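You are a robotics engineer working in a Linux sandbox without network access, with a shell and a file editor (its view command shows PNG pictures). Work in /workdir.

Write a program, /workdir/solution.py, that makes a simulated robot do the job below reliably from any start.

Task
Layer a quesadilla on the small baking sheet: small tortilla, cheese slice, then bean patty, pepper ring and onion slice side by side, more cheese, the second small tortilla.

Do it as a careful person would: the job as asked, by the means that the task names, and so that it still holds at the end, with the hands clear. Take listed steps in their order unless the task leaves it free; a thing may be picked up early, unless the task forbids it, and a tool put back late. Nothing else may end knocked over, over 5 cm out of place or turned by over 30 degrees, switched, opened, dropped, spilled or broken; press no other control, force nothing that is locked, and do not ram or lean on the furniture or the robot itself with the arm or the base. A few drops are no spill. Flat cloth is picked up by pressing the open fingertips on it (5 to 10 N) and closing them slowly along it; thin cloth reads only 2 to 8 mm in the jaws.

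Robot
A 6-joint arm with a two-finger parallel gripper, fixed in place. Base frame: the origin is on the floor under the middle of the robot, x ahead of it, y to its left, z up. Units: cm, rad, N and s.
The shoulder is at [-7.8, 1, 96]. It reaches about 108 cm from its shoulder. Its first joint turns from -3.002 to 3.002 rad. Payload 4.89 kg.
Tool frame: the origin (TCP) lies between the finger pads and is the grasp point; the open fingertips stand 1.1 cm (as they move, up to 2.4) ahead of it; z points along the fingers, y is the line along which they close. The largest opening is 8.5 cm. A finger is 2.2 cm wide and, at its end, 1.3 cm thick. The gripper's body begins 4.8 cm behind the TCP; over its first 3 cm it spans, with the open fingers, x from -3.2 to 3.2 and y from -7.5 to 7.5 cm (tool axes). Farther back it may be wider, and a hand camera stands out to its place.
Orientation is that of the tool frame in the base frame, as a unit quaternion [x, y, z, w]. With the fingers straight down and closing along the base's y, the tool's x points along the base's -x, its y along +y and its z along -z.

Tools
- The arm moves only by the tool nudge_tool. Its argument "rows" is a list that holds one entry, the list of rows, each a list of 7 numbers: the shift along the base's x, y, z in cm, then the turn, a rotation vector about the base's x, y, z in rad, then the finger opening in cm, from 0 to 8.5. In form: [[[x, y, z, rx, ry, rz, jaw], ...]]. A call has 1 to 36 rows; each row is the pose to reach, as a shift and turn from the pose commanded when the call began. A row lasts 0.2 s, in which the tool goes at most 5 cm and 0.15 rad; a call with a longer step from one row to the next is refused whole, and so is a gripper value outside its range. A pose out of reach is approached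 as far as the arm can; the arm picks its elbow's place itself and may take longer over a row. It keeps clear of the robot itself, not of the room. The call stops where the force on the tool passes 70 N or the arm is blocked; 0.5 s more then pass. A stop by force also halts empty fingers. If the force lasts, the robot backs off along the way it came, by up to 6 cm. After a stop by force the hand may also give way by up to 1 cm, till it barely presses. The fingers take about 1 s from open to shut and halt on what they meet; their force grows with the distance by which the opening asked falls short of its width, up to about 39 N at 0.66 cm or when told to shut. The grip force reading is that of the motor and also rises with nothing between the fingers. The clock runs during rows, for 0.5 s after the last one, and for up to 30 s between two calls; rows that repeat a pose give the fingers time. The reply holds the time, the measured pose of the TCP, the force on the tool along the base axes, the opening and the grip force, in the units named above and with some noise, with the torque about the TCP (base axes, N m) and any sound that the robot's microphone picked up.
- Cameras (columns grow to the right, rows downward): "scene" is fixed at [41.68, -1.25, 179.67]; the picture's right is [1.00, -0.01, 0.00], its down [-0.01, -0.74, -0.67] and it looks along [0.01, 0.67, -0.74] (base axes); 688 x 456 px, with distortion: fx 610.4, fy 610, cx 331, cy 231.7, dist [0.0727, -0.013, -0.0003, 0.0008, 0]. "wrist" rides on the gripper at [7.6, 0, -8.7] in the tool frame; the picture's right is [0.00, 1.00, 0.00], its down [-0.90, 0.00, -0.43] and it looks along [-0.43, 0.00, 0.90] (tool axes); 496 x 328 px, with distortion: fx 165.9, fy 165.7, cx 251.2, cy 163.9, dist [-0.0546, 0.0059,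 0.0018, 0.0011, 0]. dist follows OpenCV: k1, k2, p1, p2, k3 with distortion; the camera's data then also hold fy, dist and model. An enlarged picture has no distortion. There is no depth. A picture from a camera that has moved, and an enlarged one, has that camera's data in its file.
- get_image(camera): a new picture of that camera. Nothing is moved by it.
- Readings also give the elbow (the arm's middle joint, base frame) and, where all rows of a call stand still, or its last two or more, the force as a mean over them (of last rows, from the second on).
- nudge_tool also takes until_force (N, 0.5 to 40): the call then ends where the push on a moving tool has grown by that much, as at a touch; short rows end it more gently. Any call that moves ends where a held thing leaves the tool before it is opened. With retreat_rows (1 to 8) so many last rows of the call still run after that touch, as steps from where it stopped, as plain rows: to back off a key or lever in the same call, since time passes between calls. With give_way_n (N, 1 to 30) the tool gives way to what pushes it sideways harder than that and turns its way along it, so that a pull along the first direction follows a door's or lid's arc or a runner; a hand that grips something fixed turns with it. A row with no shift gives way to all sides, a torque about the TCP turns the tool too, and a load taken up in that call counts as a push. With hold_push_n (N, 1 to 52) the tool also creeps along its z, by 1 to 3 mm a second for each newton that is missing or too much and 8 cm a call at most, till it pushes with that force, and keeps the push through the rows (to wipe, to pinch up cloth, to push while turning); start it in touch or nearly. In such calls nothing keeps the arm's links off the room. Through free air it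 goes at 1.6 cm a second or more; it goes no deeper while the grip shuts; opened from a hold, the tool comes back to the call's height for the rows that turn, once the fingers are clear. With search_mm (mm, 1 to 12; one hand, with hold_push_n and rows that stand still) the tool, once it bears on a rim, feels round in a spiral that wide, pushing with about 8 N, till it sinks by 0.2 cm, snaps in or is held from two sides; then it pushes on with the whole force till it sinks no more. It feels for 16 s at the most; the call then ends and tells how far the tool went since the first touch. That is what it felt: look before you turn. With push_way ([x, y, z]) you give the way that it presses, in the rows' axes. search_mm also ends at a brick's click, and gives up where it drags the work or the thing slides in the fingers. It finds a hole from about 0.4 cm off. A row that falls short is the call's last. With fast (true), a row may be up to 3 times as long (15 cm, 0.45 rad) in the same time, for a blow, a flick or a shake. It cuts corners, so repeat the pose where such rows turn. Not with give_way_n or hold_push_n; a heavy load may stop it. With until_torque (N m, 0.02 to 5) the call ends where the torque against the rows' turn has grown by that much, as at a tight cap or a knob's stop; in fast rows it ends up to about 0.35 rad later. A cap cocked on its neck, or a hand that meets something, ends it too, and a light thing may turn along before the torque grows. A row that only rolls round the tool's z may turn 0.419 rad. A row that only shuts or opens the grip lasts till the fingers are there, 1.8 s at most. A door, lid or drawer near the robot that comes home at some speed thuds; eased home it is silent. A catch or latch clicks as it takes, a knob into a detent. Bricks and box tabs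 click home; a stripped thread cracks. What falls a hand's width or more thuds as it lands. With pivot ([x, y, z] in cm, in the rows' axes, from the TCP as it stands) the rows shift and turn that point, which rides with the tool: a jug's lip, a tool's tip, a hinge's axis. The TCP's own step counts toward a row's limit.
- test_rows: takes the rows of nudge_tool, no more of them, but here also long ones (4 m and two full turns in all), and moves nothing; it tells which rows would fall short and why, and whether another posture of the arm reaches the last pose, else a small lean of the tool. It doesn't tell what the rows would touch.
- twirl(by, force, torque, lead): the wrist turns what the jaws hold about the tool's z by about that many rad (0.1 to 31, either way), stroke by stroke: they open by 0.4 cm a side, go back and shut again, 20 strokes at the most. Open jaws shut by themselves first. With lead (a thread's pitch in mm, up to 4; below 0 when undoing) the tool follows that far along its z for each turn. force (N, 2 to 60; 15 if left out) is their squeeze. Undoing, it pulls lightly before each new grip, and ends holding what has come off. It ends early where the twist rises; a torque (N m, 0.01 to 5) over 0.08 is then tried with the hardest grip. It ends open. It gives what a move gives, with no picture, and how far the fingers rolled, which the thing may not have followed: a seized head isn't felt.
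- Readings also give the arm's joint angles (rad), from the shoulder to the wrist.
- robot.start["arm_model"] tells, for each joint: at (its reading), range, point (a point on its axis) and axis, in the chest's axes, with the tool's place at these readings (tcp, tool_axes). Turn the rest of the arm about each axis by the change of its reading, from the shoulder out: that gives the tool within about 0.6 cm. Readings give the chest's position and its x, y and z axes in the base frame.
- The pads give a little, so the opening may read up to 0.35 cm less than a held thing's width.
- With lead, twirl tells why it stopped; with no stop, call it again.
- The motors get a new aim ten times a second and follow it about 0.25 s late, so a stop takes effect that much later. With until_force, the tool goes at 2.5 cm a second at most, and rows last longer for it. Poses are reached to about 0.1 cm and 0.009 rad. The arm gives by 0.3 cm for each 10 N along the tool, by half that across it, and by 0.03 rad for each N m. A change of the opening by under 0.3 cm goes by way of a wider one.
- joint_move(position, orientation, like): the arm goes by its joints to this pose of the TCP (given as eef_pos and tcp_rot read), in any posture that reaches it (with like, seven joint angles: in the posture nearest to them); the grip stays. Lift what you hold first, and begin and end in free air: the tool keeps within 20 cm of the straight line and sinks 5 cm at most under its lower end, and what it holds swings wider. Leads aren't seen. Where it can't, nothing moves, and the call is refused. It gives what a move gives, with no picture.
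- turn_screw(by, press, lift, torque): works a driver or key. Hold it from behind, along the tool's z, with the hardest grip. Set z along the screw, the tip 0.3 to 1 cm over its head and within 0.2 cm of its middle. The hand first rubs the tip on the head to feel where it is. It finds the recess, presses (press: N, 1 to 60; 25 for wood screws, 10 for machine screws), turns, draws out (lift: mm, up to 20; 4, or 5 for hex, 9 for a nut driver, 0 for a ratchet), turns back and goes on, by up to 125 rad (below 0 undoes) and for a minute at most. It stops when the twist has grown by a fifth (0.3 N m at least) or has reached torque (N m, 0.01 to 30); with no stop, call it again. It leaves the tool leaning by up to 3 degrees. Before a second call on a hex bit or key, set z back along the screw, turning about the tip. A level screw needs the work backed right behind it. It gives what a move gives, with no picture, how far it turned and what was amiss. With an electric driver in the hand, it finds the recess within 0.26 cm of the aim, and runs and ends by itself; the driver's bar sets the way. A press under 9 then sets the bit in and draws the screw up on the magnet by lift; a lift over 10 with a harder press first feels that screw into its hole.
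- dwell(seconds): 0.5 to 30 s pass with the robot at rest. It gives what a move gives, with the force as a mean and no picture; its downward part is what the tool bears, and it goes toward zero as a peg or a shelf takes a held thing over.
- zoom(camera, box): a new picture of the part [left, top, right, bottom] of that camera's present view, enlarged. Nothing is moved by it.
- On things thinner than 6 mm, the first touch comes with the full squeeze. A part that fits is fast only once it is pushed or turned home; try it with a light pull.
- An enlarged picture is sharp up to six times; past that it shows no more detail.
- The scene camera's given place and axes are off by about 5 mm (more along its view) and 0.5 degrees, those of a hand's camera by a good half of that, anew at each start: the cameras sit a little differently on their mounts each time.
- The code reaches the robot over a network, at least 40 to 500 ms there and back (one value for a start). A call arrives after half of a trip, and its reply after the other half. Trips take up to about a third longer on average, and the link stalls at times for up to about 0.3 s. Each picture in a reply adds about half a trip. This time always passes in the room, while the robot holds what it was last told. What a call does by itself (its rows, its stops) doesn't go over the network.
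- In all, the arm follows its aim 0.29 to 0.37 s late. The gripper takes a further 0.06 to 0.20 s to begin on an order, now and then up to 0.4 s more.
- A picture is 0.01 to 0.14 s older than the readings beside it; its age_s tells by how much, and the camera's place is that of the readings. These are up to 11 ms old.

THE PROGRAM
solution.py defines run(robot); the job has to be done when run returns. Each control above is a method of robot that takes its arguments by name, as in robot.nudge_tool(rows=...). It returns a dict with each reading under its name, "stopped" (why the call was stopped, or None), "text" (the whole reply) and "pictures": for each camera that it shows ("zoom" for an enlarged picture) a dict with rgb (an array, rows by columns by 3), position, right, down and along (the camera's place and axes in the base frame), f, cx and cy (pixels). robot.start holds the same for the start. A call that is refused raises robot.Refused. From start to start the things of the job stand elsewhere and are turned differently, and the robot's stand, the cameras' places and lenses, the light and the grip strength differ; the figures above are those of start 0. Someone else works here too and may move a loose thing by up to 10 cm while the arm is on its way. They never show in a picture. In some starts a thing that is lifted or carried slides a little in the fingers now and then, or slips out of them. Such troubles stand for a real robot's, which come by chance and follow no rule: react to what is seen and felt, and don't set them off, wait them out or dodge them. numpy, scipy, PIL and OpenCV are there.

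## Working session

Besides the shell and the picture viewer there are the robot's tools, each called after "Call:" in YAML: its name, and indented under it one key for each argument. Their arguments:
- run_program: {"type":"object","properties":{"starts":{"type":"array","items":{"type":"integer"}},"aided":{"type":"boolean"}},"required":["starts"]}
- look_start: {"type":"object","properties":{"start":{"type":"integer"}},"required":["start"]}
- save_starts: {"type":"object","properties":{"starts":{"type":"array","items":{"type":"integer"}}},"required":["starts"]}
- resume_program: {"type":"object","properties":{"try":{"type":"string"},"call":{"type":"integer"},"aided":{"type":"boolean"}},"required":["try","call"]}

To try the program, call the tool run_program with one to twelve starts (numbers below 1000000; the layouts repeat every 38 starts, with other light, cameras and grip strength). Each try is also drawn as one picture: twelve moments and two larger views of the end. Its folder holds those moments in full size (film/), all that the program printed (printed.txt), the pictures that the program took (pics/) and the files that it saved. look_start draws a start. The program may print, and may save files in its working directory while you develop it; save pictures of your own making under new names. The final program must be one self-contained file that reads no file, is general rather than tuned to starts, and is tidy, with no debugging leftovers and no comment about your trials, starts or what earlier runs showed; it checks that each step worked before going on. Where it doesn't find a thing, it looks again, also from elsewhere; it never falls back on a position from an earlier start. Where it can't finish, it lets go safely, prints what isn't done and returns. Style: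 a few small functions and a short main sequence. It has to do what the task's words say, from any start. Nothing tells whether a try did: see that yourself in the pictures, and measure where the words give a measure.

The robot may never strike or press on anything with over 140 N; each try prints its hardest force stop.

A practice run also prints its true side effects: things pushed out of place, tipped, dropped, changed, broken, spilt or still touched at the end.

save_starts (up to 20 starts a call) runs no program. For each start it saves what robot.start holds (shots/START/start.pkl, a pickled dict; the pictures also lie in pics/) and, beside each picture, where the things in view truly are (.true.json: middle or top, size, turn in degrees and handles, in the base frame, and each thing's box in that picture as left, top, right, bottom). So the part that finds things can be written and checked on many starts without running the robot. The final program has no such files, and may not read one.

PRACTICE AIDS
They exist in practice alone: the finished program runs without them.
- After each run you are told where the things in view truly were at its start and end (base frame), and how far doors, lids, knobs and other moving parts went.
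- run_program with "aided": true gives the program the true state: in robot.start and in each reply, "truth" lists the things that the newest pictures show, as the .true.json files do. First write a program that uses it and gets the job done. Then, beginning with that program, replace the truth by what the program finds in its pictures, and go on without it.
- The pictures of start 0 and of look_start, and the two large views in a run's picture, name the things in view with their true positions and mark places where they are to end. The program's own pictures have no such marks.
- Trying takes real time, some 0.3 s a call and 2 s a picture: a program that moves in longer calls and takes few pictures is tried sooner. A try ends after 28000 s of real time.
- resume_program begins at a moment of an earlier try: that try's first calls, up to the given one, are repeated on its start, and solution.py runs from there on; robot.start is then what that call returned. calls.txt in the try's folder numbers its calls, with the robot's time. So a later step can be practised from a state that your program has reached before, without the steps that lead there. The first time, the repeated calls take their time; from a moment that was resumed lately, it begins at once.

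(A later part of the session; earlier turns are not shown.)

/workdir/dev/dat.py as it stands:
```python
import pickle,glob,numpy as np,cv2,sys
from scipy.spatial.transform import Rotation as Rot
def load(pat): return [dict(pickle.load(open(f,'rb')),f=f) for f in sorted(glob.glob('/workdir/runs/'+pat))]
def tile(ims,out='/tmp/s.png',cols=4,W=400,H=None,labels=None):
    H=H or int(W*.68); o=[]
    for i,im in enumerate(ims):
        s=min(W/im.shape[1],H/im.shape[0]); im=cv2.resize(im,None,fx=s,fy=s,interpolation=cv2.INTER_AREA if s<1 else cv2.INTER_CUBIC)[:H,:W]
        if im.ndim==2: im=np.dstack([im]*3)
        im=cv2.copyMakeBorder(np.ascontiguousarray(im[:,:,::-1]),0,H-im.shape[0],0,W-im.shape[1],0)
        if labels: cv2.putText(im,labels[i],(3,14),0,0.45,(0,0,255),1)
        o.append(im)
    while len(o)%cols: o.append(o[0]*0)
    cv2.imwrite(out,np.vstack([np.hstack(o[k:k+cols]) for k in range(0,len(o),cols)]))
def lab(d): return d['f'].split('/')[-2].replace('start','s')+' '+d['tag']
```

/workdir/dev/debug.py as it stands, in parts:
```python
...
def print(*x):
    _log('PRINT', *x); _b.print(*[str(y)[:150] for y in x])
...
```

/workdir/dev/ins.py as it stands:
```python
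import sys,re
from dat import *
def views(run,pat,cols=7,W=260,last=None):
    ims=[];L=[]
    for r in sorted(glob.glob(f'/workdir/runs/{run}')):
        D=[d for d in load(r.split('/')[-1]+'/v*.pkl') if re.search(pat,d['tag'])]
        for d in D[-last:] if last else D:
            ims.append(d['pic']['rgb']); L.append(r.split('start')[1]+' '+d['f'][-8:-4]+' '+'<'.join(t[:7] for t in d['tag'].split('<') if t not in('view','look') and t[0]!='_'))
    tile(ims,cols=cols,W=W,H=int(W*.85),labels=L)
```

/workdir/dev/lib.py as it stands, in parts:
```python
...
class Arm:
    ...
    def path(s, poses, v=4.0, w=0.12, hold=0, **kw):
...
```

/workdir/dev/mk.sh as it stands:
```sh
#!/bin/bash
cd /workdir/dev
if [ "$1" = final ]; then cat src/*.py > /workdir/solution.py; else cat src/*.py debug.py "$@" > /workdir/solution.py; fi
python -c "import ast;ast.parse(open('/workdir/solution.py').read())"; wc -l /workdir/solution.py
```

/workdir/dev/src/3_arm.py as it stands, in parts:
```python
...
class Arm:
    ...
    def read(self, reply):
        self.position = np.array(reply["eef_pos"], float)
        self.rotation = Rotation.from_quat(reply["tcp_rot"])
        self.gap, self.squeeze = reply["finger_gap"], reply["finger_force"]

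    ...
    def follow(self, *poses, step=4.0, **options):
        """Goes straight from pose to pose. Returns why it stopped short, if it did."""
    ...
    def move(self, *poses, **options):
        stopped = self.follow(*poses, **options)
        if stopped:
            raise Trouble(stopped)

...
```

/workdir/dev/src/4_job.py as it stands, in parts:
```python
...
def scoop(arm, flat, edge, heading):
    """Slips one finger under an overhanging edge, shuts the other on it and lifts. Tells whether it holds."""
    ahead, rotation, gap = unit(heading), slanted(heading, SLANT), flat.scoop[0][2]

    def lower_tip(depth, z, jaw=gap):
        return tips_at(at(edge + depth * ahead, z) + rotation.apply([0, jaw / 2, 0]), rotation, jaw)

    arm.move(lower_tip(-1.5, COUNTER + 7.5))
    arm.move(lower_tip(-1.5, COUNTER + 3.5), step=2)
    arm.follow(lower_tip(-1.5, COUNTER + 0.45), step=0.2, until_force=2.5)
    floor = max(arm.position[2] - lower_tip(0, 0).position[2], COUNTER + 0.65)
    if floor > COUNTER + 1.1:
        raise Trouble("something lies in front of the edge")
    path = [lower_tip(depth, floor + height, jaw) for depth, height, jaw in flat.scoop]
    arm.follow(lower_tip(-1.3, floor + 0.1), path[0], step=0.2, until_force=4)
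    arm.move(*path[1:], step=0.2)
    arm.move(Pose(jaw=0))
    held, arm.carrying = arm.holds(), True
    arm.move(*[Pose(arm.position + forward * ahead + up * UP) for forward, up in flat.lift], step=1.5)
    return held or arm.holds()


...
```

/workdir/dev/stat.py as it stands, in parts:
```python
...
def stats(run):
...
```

View /tmp/s.png

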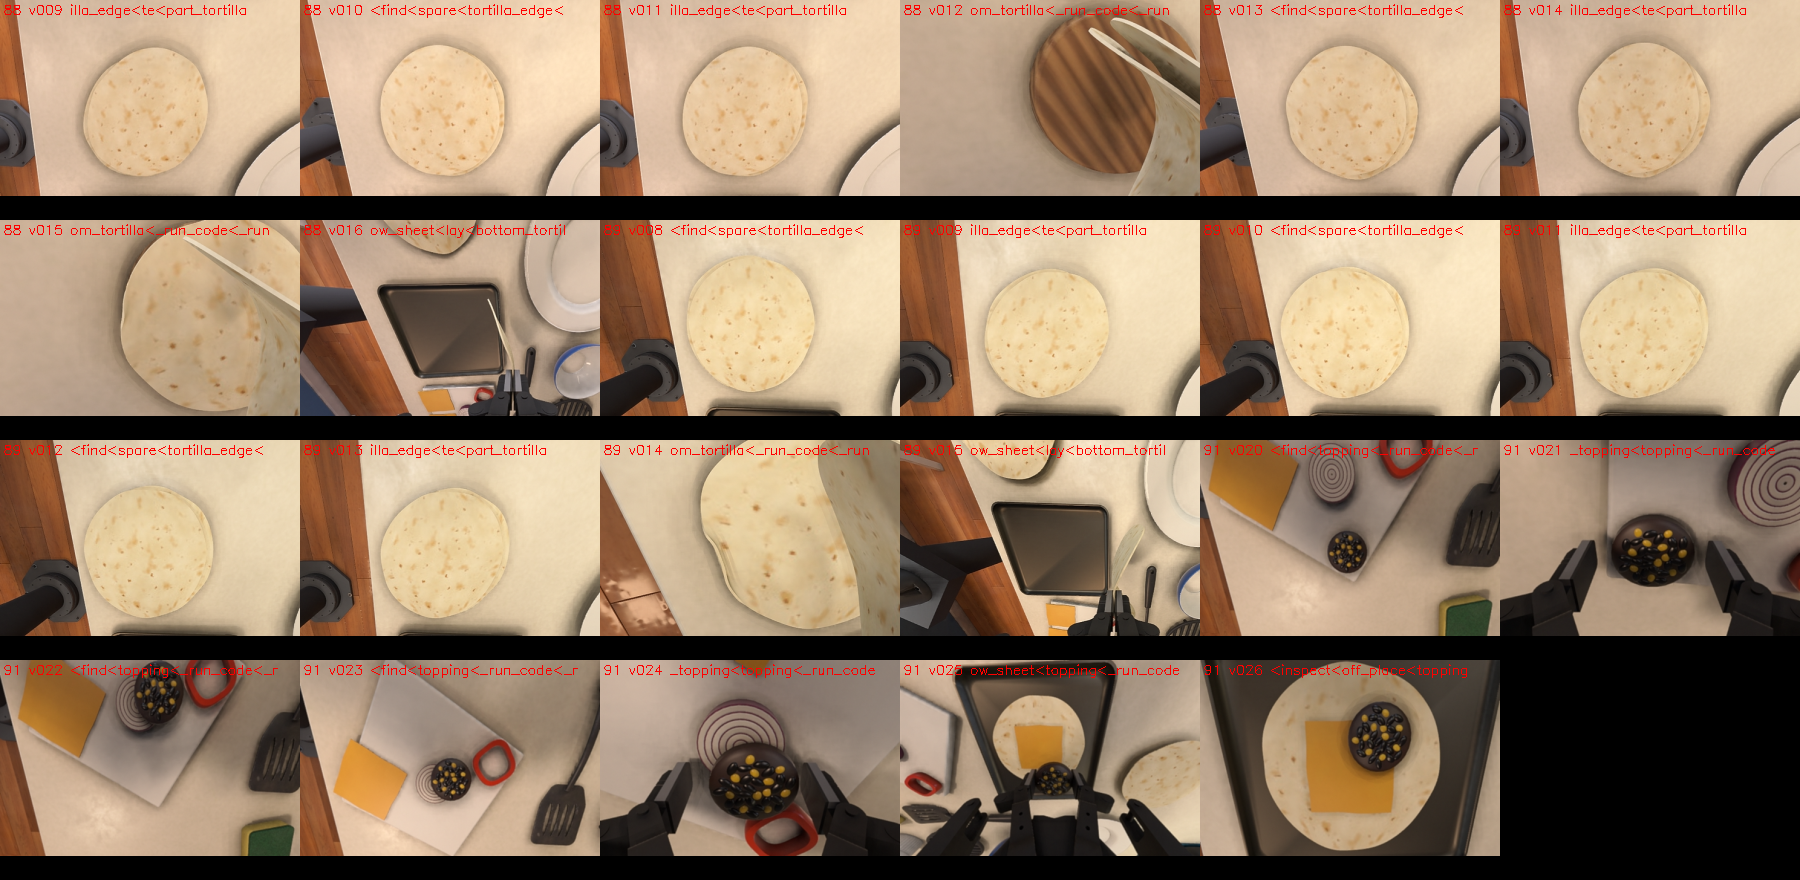

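```bash
cd /workdir/dev; python - <<'E'
import glob,re,numpy as np,collections
R=[]
for r in sorted(glob.glob('/workdir/runs/0[234]*/log.txt')):
    n=int(r.split('/')[-2][:3])
    if n not in (27,28,29,30,32,40,47): continue
    L=open(r).read().split('\n'); out=None
    for i,l in enumerate(L):
        if l.startswith('  OUT'): out=float(l.split()[1])
        if l.startswith('  EDGE'):
            C=[x for x in L[i:i+22] if x.startswith('#') and 'scoop' in x][:7]
            if len(C)<7: continue
            P=[np.array(eval(re.search(r'(\[.*?\]) F',c).group(1))) for c in C]
            kind=C[0].split()[1].split('<')[3][:6]
            st=lambda c:(int(re.search(r'row (\d+)',c).group(1)) if 'stopped' in c else 0)
            R.append((r.split('/')[-2],kind,P[2][2],st(C[2]),st(C[3]),np.linalg.norm((P[3]-P[2])[:2]),P[3][2],float(C[5].split('gap ')[1].split()[0]),out))
print(len(R))
for k in ('bottom','cheese','top_to'):
    Q=[x for x in R if x[1]==k]
    print(k,len(Q),'touch z',np.percentile([x[2] for x in Q],[0,5,50,95,100]),collections.Counter(x[3] for x in Q),'appr',collections.Counter(x[4] for x in Q),'z',np.percentile([x[6] for x in Q],[0,5,50,95,100]))
    print('  gap',np.percentile([x[7] for x in Q],[0,5,25,50,75,95,100]))
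    for x in Q:
        if 0<x[4]<9: print('   ',x)
print(sorted((x[8],x[7]) for x in R if x[1]=='bottom'))
E
```

```text
219
bottom 59 touch z [94.31 94.4  94.59 94.61 94.61] Counter({16: 57, 0: 2}) appr Counter({0: 52, 10: 2, 8: 2, 3: 2, 4: 1}) z [94.46  94.559 94.66  94.75  94.77 ]
  gap [0.    0.089 0.15  0.17  0.2   0.282 0.34 ]
    ('030_start481516', 'bottom', np.float64(94.6), 16, 8, np.float64(1.1325193155085784), np.float64(94.52), 0.3, 0.83)
    ('030_start734211', 'bottom', np.float64(94.5), 16, 4, np.float64(0.1299999999999998), np.float64(94.55), 0.26, 0.89)
    ('032_start69', 'bottom', np.float64(94.55), 16, 3, np.float64(0.010000000000001563), np.float64(94.56), 0.31, 0.86)
    ('032_start74', 'bottom', np.float64(94.57), 16, 8, np.float64(1.04235310715707), np.float64(94.58), 0.21, 0.96)
    ('047_start89', 'bottom', np.float64(94.4), 16, 3, np.float64(0.07071067811865324), np.float64(94.46), 0.01, 0.96)
cheese 107 touch z [94.62 94.63 94.65 94.67 94.69] Counter({16: 106, 0: 1}) appr Counter({0: 102, 9: 2, 11: 2, 14: 1}) z [94.64  94.663 94.75  94.857 94.98 ]
  gap [0.1  0.14 0.15 0.17 0.19 0.22 0.25]
top_to 53 touch z [94.56  94.566 94.59  94.614 94.62 ] Counter({16: 53}) appr Counter({0: 52, 10: 1}) z [94.58 94.61 94.69 94.75 94.81]
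  gap [0.11 0.12 0.14 0.18 0.2  0.24 0.26]
[(0.46, 0.0), (0.57, 0.19), (0.66, 0.19), (0.69, 0.16), (0.7, 0.13), (0.7, 0.17), (0.71, 0.19), (0.71, 0.26), (0.73, 0.15), (0.74, 0.16), (0.76, 0.17), (0.76, 0.22), (0.76, 0.23), (0.77, 0.09), (0.78, 0.26), (0.79, 0.13), (0.79, 0.19), (0.8, 0.21), (0.81, 0.19), (0.83, 0.15), (0.83, 0.15), (0.83, 0.16), (0.83, 0.3), (0.86, 0.16), (0.86, 0.31), (0.87, 0.15), (0.87, 0.16), (0.89, 0.11), (0.89, 0.18), (0.89, 0.26), (0.9, 0.15), (0.91, 0.25), (0.92, 0.08), (0.92, 0.17), (0.92, 0.18), (0.93, 0.13), (0.93, 0.15), (0.93, 0.28), (0.94, 0.16), (0.94, 0.17), (0.94, 0.2), (0.94, 0.25), (0.94, 0.34), (0.95, 0.1), (0.95, 0.2), (0.96, 0.01), (0.96, 0.13), (0.96, 0.2), (0.96, 0.21), (0.97, 0.19), (0.97, 0.24), (0.98, 0.13), (0.99, 0.11), (1.01, 0.15), (1.02, 0.14), (1.03, 0.14), (1.03, 0.17), (1.04, 0.2), (1.05, 0.19)]
```

```bash
cd /workdir/dev; python - <<'E'
import glob,re,numpy as np,collections
n=0
for r in sorted(glob.glob('/workdir/runs/0[234]*/log.txt')):
    k=int(r.split('/')[-2][:3])
    if k not in (24,25,26,27,28,29,30,32,40,47): continue
    P={}; G={}; sh=[]
    for l in open(r):
        w=l.split()
        if w and w[0]=='FIT' and 'None' not in l:
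            p=np.array([float(x) for x in l.split('[')[1].split(']')[0].split()][:2]); q=float(l.split(' q ')[1].split()[0])
            if w[2].startswith('find<topping') and q>0.4 and w[3] not in G: P[w[3]]=p
            if w[2].startswith('grip_top'): G[w[3]]=p
            if w[3]=='sheet' and not w[2].startswith('overview'): sh.append(p)
    if len(P)==3:
        n+=1; d=[np.linalg.norm(P[a]-P[b]) for a,b in (('patty','onion'),('pepper','onion'))]
        s=np.abs(np.array(sh)-sh[1]).max()
        if max(abs(np.array(d)-8.45))>0.5 or s>1.5: print(r.split('/')[-2],np.round(d,1),round(s,1))
print(n)
E
```

```text
040_start82 [8.4 8.4] 1.9
53
```

```bash
cd /workdir/dev; python - <<'E'
def sub(f,a,b):
    s=open(f).read(); assert s.count(a)==1,(f,a,s.count(a)); open(f,'w').write(s.replace(a,b))
sub('src/4_job.py','''    arm.follow(lower_tip(-1.3, floor + 0.1), path[0], step=0.2, until_force=4)
''','''    arm.move(lower_tip(-1.5, floor + 0.15), step=0.2)
    arm.follow(path[0], step=0.2, until_force=4)
''')
E
./mk.sh
```

```text
758 /workdir/solution.py
```

Call:
run_program:
  starts: [89,69,734211,93,94,95,96,97,98,99,100,101]

```text
start 89: the program ran to its end; ended at 325 s after 195 calls; force stops 0; side effects: none; picture: runs/048_start89/film.png
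truly, at the start (base frame, cm): small tortilla middle [24.0, 69.6, 93.3]; small tortilla middle [24.5, 69.8, 93.5]; cheese slice middle [53.1, 41.6, 93.0]; cheese slice middle [58.5, 33.6, 93.0]; red pepper ring middle [63.7, 50.6, 93.5], turned -36.0 degrees; onion slice middle [62.6, 42.2, 93.5], turned -56.0 degrees; black bean patty middle [70.8, 40.1, 93.5], turned -56.0 degrees; small baking sheet middle [42.7, 56.3, 92.3], turned -47.0 degrees; chopping board middle [61.6, 41.5, 92.2], turned -56.0 degrees
truly, at the end (base frame, cm): small tortilla middle [43.2, 55.9, 93.3]; small tortilla middle [42.7, 55.6, 92.0]; small baking sheet middle [42.7, 56.3, 92.3], turned -47.0 degrees; chopping board middle [61.6, 41.5, 92.2], turned -56.0 degrees
truly, parts that move: left wide cupboard door turns from 0 (shut) to 108 (open) degrees: 0 at the start, 0 to 0 on the way, 0 at the end
The quesadilla is layered.

start 69: the program ran to its end; ended at 337 s after 183 calls; force stops 0; side effects: none; picture: runs/048_start69/film.png
truly, at the start (base frame, cm): small tortilla middle [27.9, 65.6, 93.3]; small tortilla middle [28.4, 65.9, 93.5]; cheese slice middle [57.0, 36.6, 93.0]; cheese slice middle [61.8, 28.3, 93.0]; red pepper ring middle [68.2, 44.8, 93.5], turned -40.0 degrees; onion slice middle [66.5, 36.5, 93.5], turned -60.0 degrees; black bean patty middle [74.5, 33.9, 93.5], turned -60.0 degrees; small baking sheet middle [45.7, 54.5, 92.3], turned -50.0 degrees; round board middle [28.1, 65.7, 92.4], turned -51.0 degrees
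truly, at the end (base frame, cm): small tortilla middle [45.8, 54.2, 93.3]; small tortilla middle [45.4, 54.1, 92.0]; small baking sheet middle [45.7, 54.5, 92.3], turned -50.0 degrees; round board middle [28.1, 65.7, 92.4], turned -51.0 degrees
truly, parts that move: narrow cupboard drawer slides from 0 (shut) to 475 (open) mm: 0 at the start, 0 to 0 on the way, 0 at the end
The quesadilla is layered.

start 734211: the program ran to its end; ended at 335 s after 183 calls; force stops 0; side effects: none; picture: runs/048_start734211/film.png
truly, at the start (base frame, cm): small tortilla middle [24.0, 69.6, 93.3]; small tortilla middle [24.5, 69.8, 93.5]; cheese slice middle [53.1, 41.6, 93.0]; cheese slice middle [58.5, 33.7, 93.0]; red pepper ring middle [63.7, 50.6, 93.5], turned -36.0 degrees; onion slice middle [62.6, 42.2, 93.5], turned -56.0 degrees; black bean patty middle [70.8, 40.2, 93.5], turned -56.0 degrees; small baking sheet middle [42.7, 56.3, 92.3], turned -47.0 degrees; chopping board middle [61.6, 41.6, 92.2], turned -56.0 degrees
truly, at the end (base frame, cm): small tortilla middle [42.2, 56.8, 93.3]; small tortilla middle [42.4, 56.2, 92.0]; small baking sheet middle [42.7, 56.3, 92.3], turned -47.0 degrees; chopping board middle [61.6, 41.6, 92.2], turned -56.0 degrees
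The quesadilla is layered.

start 93: the program ran to its end; ended at 330 s after 203 calls; force stops 0; side effects: none; picture: runs/048_start93/film.png
truly, at the start (base frame, cm): small tortilla middle [28.7, 79.5, 93.3]; small tortilla middle [29.0, 80.1, 93.5]; cheese slice middle [57.8, 44.4, 93.0]; cheese slice middle [62.5, 36.0, 93.0]; red pepper ring middle [69.2, 52.4, 93.5], turned -41.0 degrees; onion slice middle [67.3, 44.2, 93.5], turned -61.0 degrees; black bean patty middle [75.3, 41.4, 93.5], turned -61.0 degrees; small baking sheet middle [46.4, 61.2, 92.3], turned -40.0 degrees
truly, at the end (base frame, cm): small tortilla middle [46.5, 60.7, 93.3]; small tortilla middle [46.4, 60.8, 92.0]; small baking sheet middle [46.4, 61.2, 92.3], turned -40.0 degrees
The quesadilla is layered.

start 94: the program ran to its end; ended at 391 s after 212 calls; force stops 0; side effects: none; picture: runs/048_start94/film.png
truly, at the start (base frame, cm): small tortilla middle [34.4, 81.4, 93.3]; small tortilla middle [34.8, 81.8, 93.5]; cheese slice middle [60.4, 48.3, 93.0]; cheese slice middle [65.2, 40.0, 93.0]; red pepper ring middle [71.6, 56.5, 93.5], turned -40.0 degrees; onion slice middle [69.9, 48.2, 93.5], turned -60.0 degrees; black bean patty middle [77.9, 45.5, 93.5], turned -60.0 degrees; small baking sheet middle [48.2, 63.1, 92.3], turned -42.0 degrees
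truly, at the end (base frame, cm): small tortilla middle [47.8, 63.7, 93.3]; small tortilla middle [47.6, 63.5, 92.0]; small baking sheet middle [48.2, 63.1, 92.3], turned -42.0 degrees
The quesadilla is layered.

start 95: the program ran to its end; ended at 332 s after 203 calls; force stops 0; side effects: none; picture: runs/048_start95/film.png
truly, at the start (base frame, cm): small tortilla middle [32.3, 77.7, 93.3]; small tortilla middle [32.7, 78.1, 93.5]; cheese slice middle [59.1, 42.3, 93.0]; cheese slice middle [65.7, 35.3, 93.0]; red pepper ring middle [68.3, 52.8, 93.5], turned -27.0 degrees; onion slice middle [68.4, 44.4, 93.5], turned -47.0 degrees; black bean patty middle [76.8, 43.5, 93.5], turned -47.0 degrees; small baking sheet middle [46.6, 60.9, 92.3], turned -32.0 degrees; chopping board middle [67.5, 43.5, 92.2], turned -47.0 degrees
truly, at the end (base frame, cm): small tortilla middle [46.5, 61.4, 93.3]; small tortilla middle [46.1, 60.9, 92.0]; small baking sheet middle [46.6, 60.9, 92.3], turned -32.0 degrees; chopping board middle [67.9, 43.8, 92.2], turned -47.0 degrees
truly, parts that move: right wide cupboard door turns from 0 (shut) to 108 (open) degrees: 0 at the start, 0 to 0 on the way, 0 at the end
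The quesadilla is layered.

start 96: the program ran to its end; ended at 290 s after 186 calls; force stops 0; side effects: none; picture: runs/048_start96/film.png
truly, at the start (base frame, cm): small tortilla middle [22.9, 81.0, 93.3]; small tortilla middle [23.5, 81.1, 93.5]; cheese slice middle [50.6, 40.6, 93.0]; cheese slice middle [58.5, 35.2, 93.0]; red pepper ring middle [57.0, 52.9, 93.5], turned -14.0 degrees; onion slice middle [59.1, 44.7, 93.5], turned -34.0 degrees; black bean patty middle [67.5, 45.8, 93.5], turned -34.0 degrees; small baking sheet middle [39.2, 62.8, 92.3], turned -46.0 degrees; chopping board middle [58.5, 43.7, 92.2], turned -34.0 degrees
truly, at the end (base frame, cm): small tortilla middle [38.9, 62.5, 93.2]; small tortilla middle [38.9, 62.4, 92.0]; small baking sheet middle [39.2, 62.8, 92.3], turned -46.0 degrees; chopping board middle [58.6, 43.8, 92.2], turned -34.0 degrees
The quesadilla is layered.

start 97: the program ran to its end; ended at 368 s after 197 calls; force stops 0; side effects: none; picture: runs/048_start97/film.png
truly, at the start (base frame, cm): small tortilla middle [19.9, 74.3, 93.3]; small tortilla middle [20.3, 74.7, 93.5]; cheese slice middle [48.2, 44.3, 93.0]; cheese slice middle [52.8, 35.9, 93.0]; red pepper ring middle [59.7, 52.2, 93.5], turned -42.0 degrees; onion slice middle [57.7, 44.0, 93.5], turned -62.0 degrees; black bean patty middle [65.6, 41.0, 93.5], turned -62.0 degrees; small baking sheet middle [38.9, 61.6, 92.3], turned -48.0 degrees; chopping board middle [56.7, 43.4, 92.2], turned -62.0 degrees
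truly, at the end (base frame, cm): small tortilla middle [39.1, 61.5, 93.3]; small tortilla middle [38.9, 61.3, 92.0]; small baking sheet middle [38.9, 61.6, 92.3], turned -48.0 degrees; chopping board middle [56.8, 43.4, 92.2], turned -62.0 degrees
The quesadilla is layered.

start 98: the program ran to its end; ended at 339 s after 219 calls; force stops 0; side effects: none; picture: runs/048_start98/film.png
truly, at the start (base frame, cm): small tortilla middle [27.7, 79.1, 93.3]; small tortilla middle [28.0, 79.6, 93.5]; cheese slice middle [59.9, 43.5, 93.0]; cheese slice middle [65.3, 35.6, 93.0]; red pepper ring middle [70.5, 52.5, 93.5], turned -36.0 degrees; onion slice middle [69.4, 44.2, 93.5], turned -56.0 degrees; black bean patty middle [77.6, 42.1, 93.5], turned -56.0 degrees; small baking sheet middle [46.5, 60.5, 92.3], turned -44.0 degrees; chopping board middle [68.4, 43.5, 92.2], turned -56.0 degrees
truly, at the end (base frame, cm): small tortilla middle [46.3, 60.4, 93.3]; small tortilla middle [46.4, 60.2, 92.0]; small baking sheet middle [46.5, 60.5, 92.3], turned -44.0 degrees; chopping board middle [68.5, 43.6, 92.2], turned -56.0 degrees
Trouble: stopped in row 1: the held thing left the tool; the commanded pose is now the measured one
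The quesadilla is layered.

start 99: the program ran to its end; ended at 297 s after 200 calls; force stops 0; side effects: none; picture: runs/048_start99/film.png
truly, at the start (base frame, cm): small tortilla middle [30.3, 79.7, 93.3]; small tortilla middle [30.8, 80.1, 93.5]; cheese slice middle [53.1, 40.9, 93.0]; cheese slice middle [59.8, 34.1, 93.0]; red pepper ring middle [61.9, 51.7, 93.5], turned -25.0 degrees; onion slice middle [62.3, 43.3, 93.5], turned -45.0 degrees; black bean patty middle [70.7, 42.7, 93.5], turned -45.0 degrees; small baking sheet middle [44.9, 60.7, 92.3], turned -47.0 degrees; chopping board middle [61.5, 42.4, 92.2], turned -45.0 degrees
truly, at the end (base frame, cm): small tortilla middle [45.0, 61.2, 93.3]; small tortilla middle [44.8, 60.7, 92.0]; small baking sheet middle [44.9, 60.7, 92.3], turned -47.0 degrees; chopping board middle [61.6, 42.6, 92.2], turned -46.0 degrees
The quesadilla is layered.

start 100: the program ran to its end; ended at 339 s after 195 calls; force stops 0; side effects: none; picture: runs/048_start100/film.png
truly, at the start (base frame, cm): small tortilla middle [33.5, 65.6, 93.3]; small tortilla middle [33.9, 66.0, 93.5]; cheese slice middle [55.3, 26.2, 93.0]; cheese slice middle [61.0, 18.4, 93.0]; red pepper ring middle [65.6, 35.6, 93.5], turned -34.0 degrees; onion slice middle [64.8, 27.2, 93.5], turned -54.0 degrees; black bean patty middle [73.0, 25.4, 93.5], turned -54.0 degrees; small baking sheet middle [46.1, 44.9, 92.3], turned -48.0 degrees; chopping board middle [63.8, 26.4, 92.2], turned -54.0 degrees
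truly, at the end (base frame, cm): small tortilla middle [46.9, 44.3, 93.3]; small tortilla middle [46.2, 44.8, 92.0]; small baking sheet middle [46.1, 44.9, 92.3], turned -48.0 degrees; chopping board middle [64.1, 26.7, 92.2], turned -54.0 degrees
The quesadilla is layered.

start 101: the program ran to its end; ended at 314 s after 196 calls; force stops 0; side effects: none; picture: runs/048_start101/film.png
truly, at the start (base frame, cm): small tortilla middle [30.9, 77.5, 93.3]; small tortilla middle [31.1, 78.0, 93.5]; cheese slice middle [57.4, 39.5, 93.0]; cheese slice middle [64.7, 33.2, 93.0]; red pepper ring middle [65.4, 50.9, 93.5], turned -21.0 degrees; onion slice middle [66.4, 42.5, 93.5], turned -41.0 degrees; black bean patty middle [74.9, 42.6, 93.5], turned -41.0 degrees; small baking sheet middle [43.3, 54.7, 92.3], turned -40.0 degrees; chopping board middle [65.7, 41.6, 92.2], turned -41.0 degrees
truly, at the end (base frame, cm): small tortilla middle [43.5, 54.8, 93.3]; small tortilla middle [43.2, 54.7, 92.0]; small baking sheet middle [43.3, 54.7, 92.3], turned -40.0 degrees; chopping board middle [65.7, 41.6, 92.2], turned -41.0 degrees
truly, parts that move: narrow cupboard drawer slides from 0 (shut) to 475 (open) mm: 0 at the start, 0 to 0 on the way, 0 at the end; left wide cupboard door turns from 0 (shut) to 108 (open) degrees: 0 at the start, 0 to 0 on the way, 0 at the end; right wide cupboard door turns from 0 (shut) to 108 (open) degrees: 0 at the start, 0 to 0 on the way, 0 at the end
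The quesadilla is layered.
```

```bash
cd /workdir/dev; python - <<E
exec(open('stat.py').read()); stats('048*')
exec(open('ins.py').read()); views('048*','inspect',12,160,last=3)
E
grep -n -B14 -A14 "PRINT Trouble" /workdir/runs/048_start98/log.txt | grep -v AIM | cut -c1-170
```

```text
048_start100 1 out0.91 tor(0.0,-0.4) che(0.0,-0.2) pat(2.3,3.0) pep(2.4,-3.3) oni(-3.1,-0.2) pat(2.3,3.0) pep(2.4,-3.3) oni(-3.1,-0.2) che(0.1,-0.1) out0.01 tor(-0.1,0.3) dq 0
048_start101 1 out0.75 tor(0.0,0.0) che(-0.1,-0.1) pat(2.4,2.8) pep(2.1,-3.1) oni(-3.0,-0.2) pat(2.4,2.8) pep(2.2,-3.0) oni(-3.0,-0.2) che(0.0,0.0) out0.01 tor(0.3,0.1) dq 0
048_start69 1 out0.93 tor(-0.4,-0.1) che(0.1,-0.1) pat(2.4,2.9) pep(2.4,-3.0) oni(-2.7,-0.1) pat(2.3,2.5) pep(2.5,-2.9) oni(-2.7,-0.1) che(0.1,-0.1) out0.02 tor(0.1,0.1) dq 0
048_start734211 1 out0.93 tor(-0.2,-0.0) che(0.0,0.0) pat(2.5,2.8) pep(2.0,-3.1) oni(-2.9,0.0) pat(2.5,2.8) pep(2.0,-3.1) oni(-2.9,0.0) che(0.0,0.0) out0.05 tor(0.2,0.2) dq 0
048_start89 1 out0.97 tor(-0.4,-0.5) che(-0.1,0.1) pat(2.2,3.1) pep(2.2,-2.8) oni(-3.3,0.2) pat(2.2,3.0) pep(2.2,-2.8) oni(-3.3,0.2) che(-0.1,-0.3) out0.01 tor(0.3,-0.1) dq 0
048_start93 1 out0.71 tor(-0.4,-0.3) che(0.2,-0.2) pat(2.5,2.5) pep(2.4,-3.1) oni(-3.0,-0.3) pat(2.5,2.5) pep(2.4,-3.1) oni(-3.0,-0.3) che(-0.0,-0.4) out-0.1 tor(-0.1,0.1) dq 0
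048_start94 1 out0.88 tor(0.1,0.3) che(-0.0,-0.2) pat(2.4,2.8) pep(2.3,-3.3) oni(-3.0,-0.2) pat(2.4,2.8) pep(2.3,-3.3) oni(-3.0,-0.2) che(0.0,0.0) out0.01 tor(0.0,0.4) dq 0
048_start95 1 out0.94 tor(-0.3,0.2) che(0.1,0.1) pat(2.5,3.0) pep(2.4,-2.9) oni(-3.1,0.1) pat(2.5,3.0) pep(2.4,-2.9) oni(-3.1,0.1) che(0.1,-0.1) out-0.02 tor(0.1,0.1) dq 0
048_start96 1 out0.93 tor(-0.7,-0.2) che(-0.1,-0.1) pat(2.2,2.9) pep(2.2,-3.0) oni(-3.1,0.0) pat(2.2,2.8) pep(2.3,-2.9) oni(-3.2,0.1) che(0.1,0.1) out-0.03 tor(0.3,0.1) dq 0
048_start97 1 out0.81 tor(-0.2,-0.2) che(-0.1,0.1) pat(2.3,3.0) pep(2.2,-3.0) oni(-3.2,0.1) pat(2.2,3.0) pep(2.2,-3.0) oni(-3.2,0.1) che(-0.1,0.1) out-0.02 tor(0.3,-0.1) dq 0
048_start98 1 out0.79 [Trouble: stopped in row 1: the held thing left the tool; the commanded pose is now t] out0.81 tor(-0.3,-0.1) che(0.1,-0.1) pat(2.5,2.6) pep(2.3,-3.0) oni(-2.8,-0.2) pat(2.5,2.4) pep(2.4,-3.0) oni(-2.8,-0.2) che(0.0,0.0) out-0.23 tor(0.0,0.2) dq 0
048_start99 1 out0.96 tor(-0.0,0.2) che(0.2,0.2) pat(2.7,3.1) pep(2.5,-2.8) oni(-2.8,0.3) pat(2.6,3.1) pep(2.5,-2.8) oni(-2.8,0.3) che(0.1,-0.1) out0.04 tor(0.0,0.0) dq 0
33-  OUT 0.79
34-  EDGE [21.74 72.43 93.3 ] 48.0 []
35-#30 scoop<scoop<take<bottom_tortilla<_ t 39.0 [19.86, 70.51, 101.42] F [-0.2, 0.5, 0.3] gap 1.97 0.0  
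37-#31 scoop<scoop<take<bottom_tortilla<_ t 40.4 [19.85, 70.54, 97.37] F [-0.3, 0.2, 0.5] gap 1.97 0.1  
39-#32 scoop<scoop<take<bottom_tortilla<_ t 44.5 [20.08, 70.52, 94.59] F [0.5, 0.4, 1.3] gap 1.97 0.1 stopped in row 16: the force on the tool changed by as much as was a
40-#33 scoop<scoop<take<bottom_tortilla<_ t 45.4 [20.0, 70.58, 94.7] F [0.8, -0.7, -0.2] gap 1.97 0.2  
42-#34 scoop<scoop<take<bottom_tortilla<_ t 48.0 [21.24, 71.84, 94.66] F [1.1, 0.2, 0.0] gap 1.97 0.1  
44-#35 scoop<scoop<take<bottom_tortilla<_ t 53.2 [21.77, 72.44, 96.07] F [0.7, 0.2, 0.7] gap 0.14 18.5  
46-#36 scoop<scoop<take<bottom_tortilla<_ t 54.1 [21.77, 72.44, 96.08] F [0.1, 0.5, -1.0] gap 0.14 17.2 stopped in row 1: the held thing left the tool; the commanded pose
47:PRINT Trouble: stopped in row 1: the held thing left the tool; the commanded pose is now the measured one
48-#37 let_go<_run_code<_run_module_as_ma t 56.1 [21.76, 72.42, 96.46] F [0.6, 0.5, 0.0] gap 1.66 0.0  
50-#38 let_go<_run_code<_run_module_as_ma t 57.5 [20.32, 70.76, 98.53] F [-0.2, 0.6, 0.2] gap 1.66 0.1  
52-#39 let_go<_run_code<_run_module_as_ma t 58.7 [20.26, 70.69, 103.44] F [-0.5, 0.4, -0.2] gap 1.66 0.1  
54-#41 reach<hover<look<find<spare<tortil t 61.0 [31.08, 75.7, 108.44] F [-1.0, -0.5, -0.3] gap 8.51 0.0  
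56-  FIT v12 find<spare<tortilla_edge<te<part_t tortilla [27.76 78.88 93.3 ] 0 q 0.72 
57-#44 reach<hover<tortilla_edge<te<part_ t 63.5 [27.45, 71.21, 108.5] F [-0.3, -0.7, 0.4] gap 8.51 0.0  
59-  OUT 0.81
60-  EDGE [21.78 72.37 93.3 ] 48.0 []
61-#46 scoop<scoop<take<bottom_tortilla<_ t 66.8 [20.21, 70.54, 101.47] F [-0.5, 0.2, 0.0] gap 1.97 0.0  
```

View /tmp/s.png

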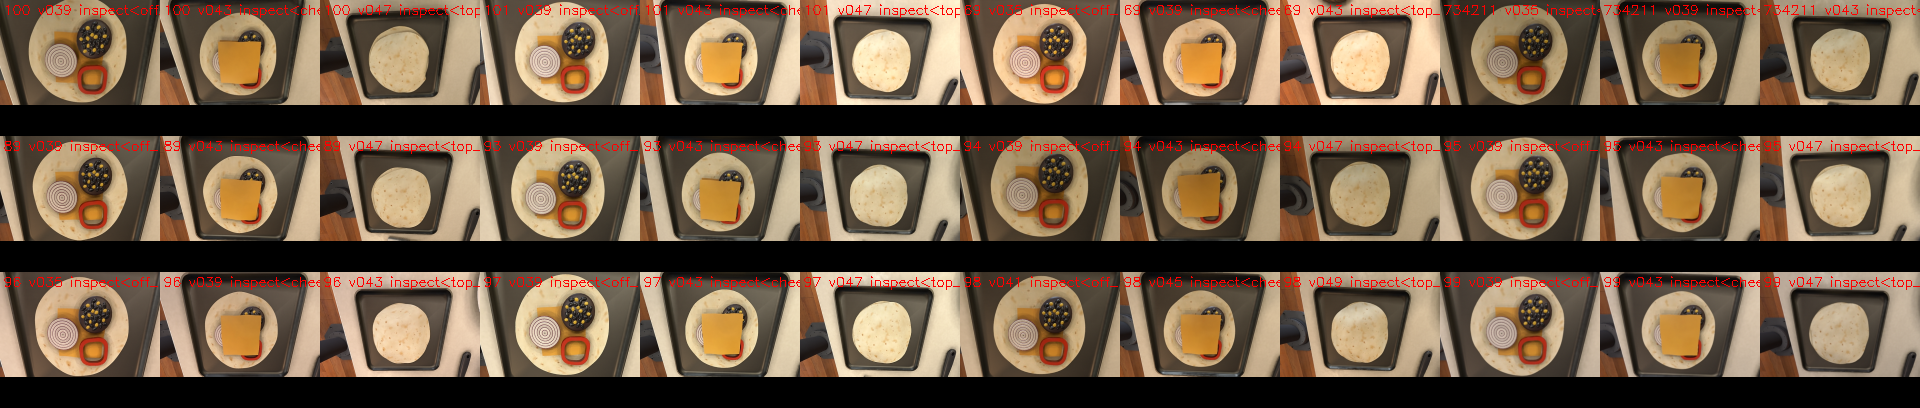

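```bash
cd /workdir/runs; grep -H "left the tool" */log.txt | grep -v PRINT | cut -c1-175; grep -l "left the tool" */printed.txt; grep -h -B1 -A1 "bottom_tort\|top_tort\|cheese" 0[234][0-9]*/log.txt | grep "scoop" | grep -v AIM | awk '{for(i=1;i<=NF;i++) if($i=="gap") {g=$(i+1); f=$(i+2)}; if (f>3 && f<25) print $1,g,f}' | tr '\n' ';' | cut -c1-1500
```

```text
031_start69/log.txt:#140 topping<_run_code<_run_module_as_m t 264.1 [53.15, 51.65, 96.46] F [0.1, -0.5, 0.5] gap 4.32 0.0 stopped in row 3: the held thing left the tool; the c
031_start73/log.txt:#37 scoop<scoop<take<bottom_tortilla<_ t 57.1 [31.64, 69.25, 96.22] F [0.0, -1.2, 0.2] gap 0.6 0.1 stopped in row 19: the held thing left the tool; the com
047_start91/log.txt:#88 topping<_run_code<_run_module_as_m t 152.9 [69.49, 42.03, 98.72] F [-0.4, -0.1, 0.1] gap 4.81 0.1 stopped in row 6: the held thing left the tool; the c
048_start98/log.txt:#36 scoop<scoop<take<bottom_tortilla<_ t 54.1 [21.77, 72.44, 96.08] F [0.1, 0.5, -1.0] gap 0.14 17.2 stopped in row 1: the held thing left the tool; the co
031_start69/printed.txt
031_start73/printed.txt
047_start91/printed.txt
048_start98/printed.txt
#39 0.15 21.6;#59 0.34 4.0;#60 0.34 3.7;#61 0.34 4.1;#82 0.0 22.2;#83 0.0 22.0;#34 0.18 8.3;#35 0.1 21.8;#57 0.18 24.2;#38 0.15 24.1;#39 0.13 21.4;#35 0.13 19.9;#36 0.17 20.0;#56 0.21 22.7;#57 0.21 22.9;#133 0.21 23.4;#134 0.15 20.6;#156 0.15 16.1;#157 0.15 24.7;#35 0.15 20.7;#155 0.16 18.7;#156 0.1 24.0;#36 0.08 24.6;#36 0.16 21.6;#57 0.1 22.6;#35 0.2 24.0;#36 0.15 21.5;#56 0.15 23.8;#57 0.21 23.9;#132 0.2 24.1;#133 0.17 22.2;#154 0.15 21.7;#155 0.21 24.3;#35 0.19 20.0;#36 0.19 19.2;#56 0.18 19.6;#57 0.18 19.7;#133 0.21 20.0;#134 0.21 19.9;#155 0.26 21.8;#156 0.21 24.2;#38 0.3 4.4;#39 0.3 4.1;#40 0.3 4.2;#35 0.16 22.4;#36 0.07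 22.1;#35 0.26 20.9;#36 0.26 20.9;#56 0.18 20.3;#57 0.18 23.6;#132 0.17 20.5;#133 0.17 20.8;#154 0.18 23.0;#155 0.18 17.7;#35 0.19 23.1;#36 0.16 21.4;#155 0.17 21.1;#155 0.16 21.7;#35 0.23 24.4;#36 0.16 19.6;#56 0.14 23.0;#229 0.17 24.0;#34 0.31 4.1;#35 0.31 3.8;#36 0.31 3.6;#56 0.22 24.0;#57 0.22 24.2;#186 0.19 23.9;#187 0.17 24.8;#209 0.18 24.1;#56 0.22 24.9;#57 0.16 24.2;#36 0.12 23.9;#36 0.11 21.6;#143 0.15 22.3;#166 0.12 23.3;#65 0.23 22.8;#66 0.25 24.6;#166 0.15 23.1;#167 0.15 23.1;#189 0.16 23.1;#190 0.16 21.7;#35 0.13 20.1;#57 0.19 22.7;#155 0.19 22.4;#156 0.19 23.7;#36 0.12 19.2;#57 0.15 23.8;#144 0.13 22.5;#166 0.13 23.3;#42 0.16 21.2;#182 0.15 22.4;#42 0.2 16.1;#43 0.12 16.8;#67 0.23 22.3;#68 0.23 21.3;#173 0.18 22.5;#195 0.21 24.4;#196 0.1 18.9;#45 0.14 18.8;#69 0.19 21.9;#70 0.19 21.5;#156 0.18 22.1;#157 0.18 21.6;#179 0.14 21.8;#180 0.19 2
```

```bash
cd /workdir/dev; cp -r src src_bak048; ./mk.sh final; cd ..; python -m pyflakes solution.py 2>&1 | head; awk 'length>120' solution.py | wc -l; grep -nE "open\(|pickle|truth|import " solution.py; grep -n "#" solution.py; python - <<'E'
import ast,re
s=open('/workdir/solution.py').read(); t=ast.parse(s)
names=[n.name for n in ast.walk(t) if isinstance(n,(ast.FunctionDef,ast.ClassDef))]+[x.id for n in t.body if isinstance(n,ast.Assign) for x in n.targets]
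print('unused:',[n for n in names if len(re.findall(r'\b'+n+r'\b',s))<2])
print('longest:',sorted([(n.end_lineno-n.lineno+1,n.name) for n in ast.walk(t) if isinstance(n,ast.FunctionDef)])[-5:])
import random; random.seed(20261222); print([random.randrange(4000,1000000) for _ in range(24)])
E
```

```text
696 /workdir/solution.py
python3.13: No module named pyflakes
0
2:from collections import namedtuple
4:import cv2
5:import numpy as np
6:from scipy.spatial.transform import Rotation
9:COUNTER = 91.5                      # height of the worktop
41:# ---------------------------------------------------------------- seeing
43:PX = 8                              # pixels per cm in a top view
220:# ---------------------------------------------------------------- moving
223:CLEAR = COUNTER + 12                # the TCP travels at this height or higher
324:# ---------------------------------------------------------------- finding
326:GAZE = np.array([-0.12, 0, 0.993])  # in tool axes: a line of sight that passes clear of the fingers
415:# ---------------------------------------------------------------- handling flat things
419:# scoop: the lower fingertip's depth under the edge, its height over the worktop, and the opening.
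420:# lift: steps ahead and up.
421:# drape: the fingertips ahead of the target's middle and over the sheet's floor, and their lean.
482:# ---------------------------------------------------------------- handling toppings
523:# ---------------------------------------------------------------- the layers
529:        self.heading = None         # along the sheet, away from the robot
531:        self.middle = None          # of the layers
532:        self.lower_edge = None      # of the two stacked tortillas
533:        self.deeper = 0.0           # correction to the scoop after a miss
534:        self.missed = []            # turns of the hand that have failed on the present topping
unused: ['run']
longest: [(14, 'guesses'), (15, 'run'), (17, 'fit'), (20, 'topping'), (21, 'scoop')]
[521890, 966439, 202914, 99441, 546638, 229440, 504608, 549229, 576048, 163486, 678134, 406906, 104184, 890310, 698864, 176822, 360768, 864721, 638971, 815124, 174977, 694114, 507490, 246119]
```

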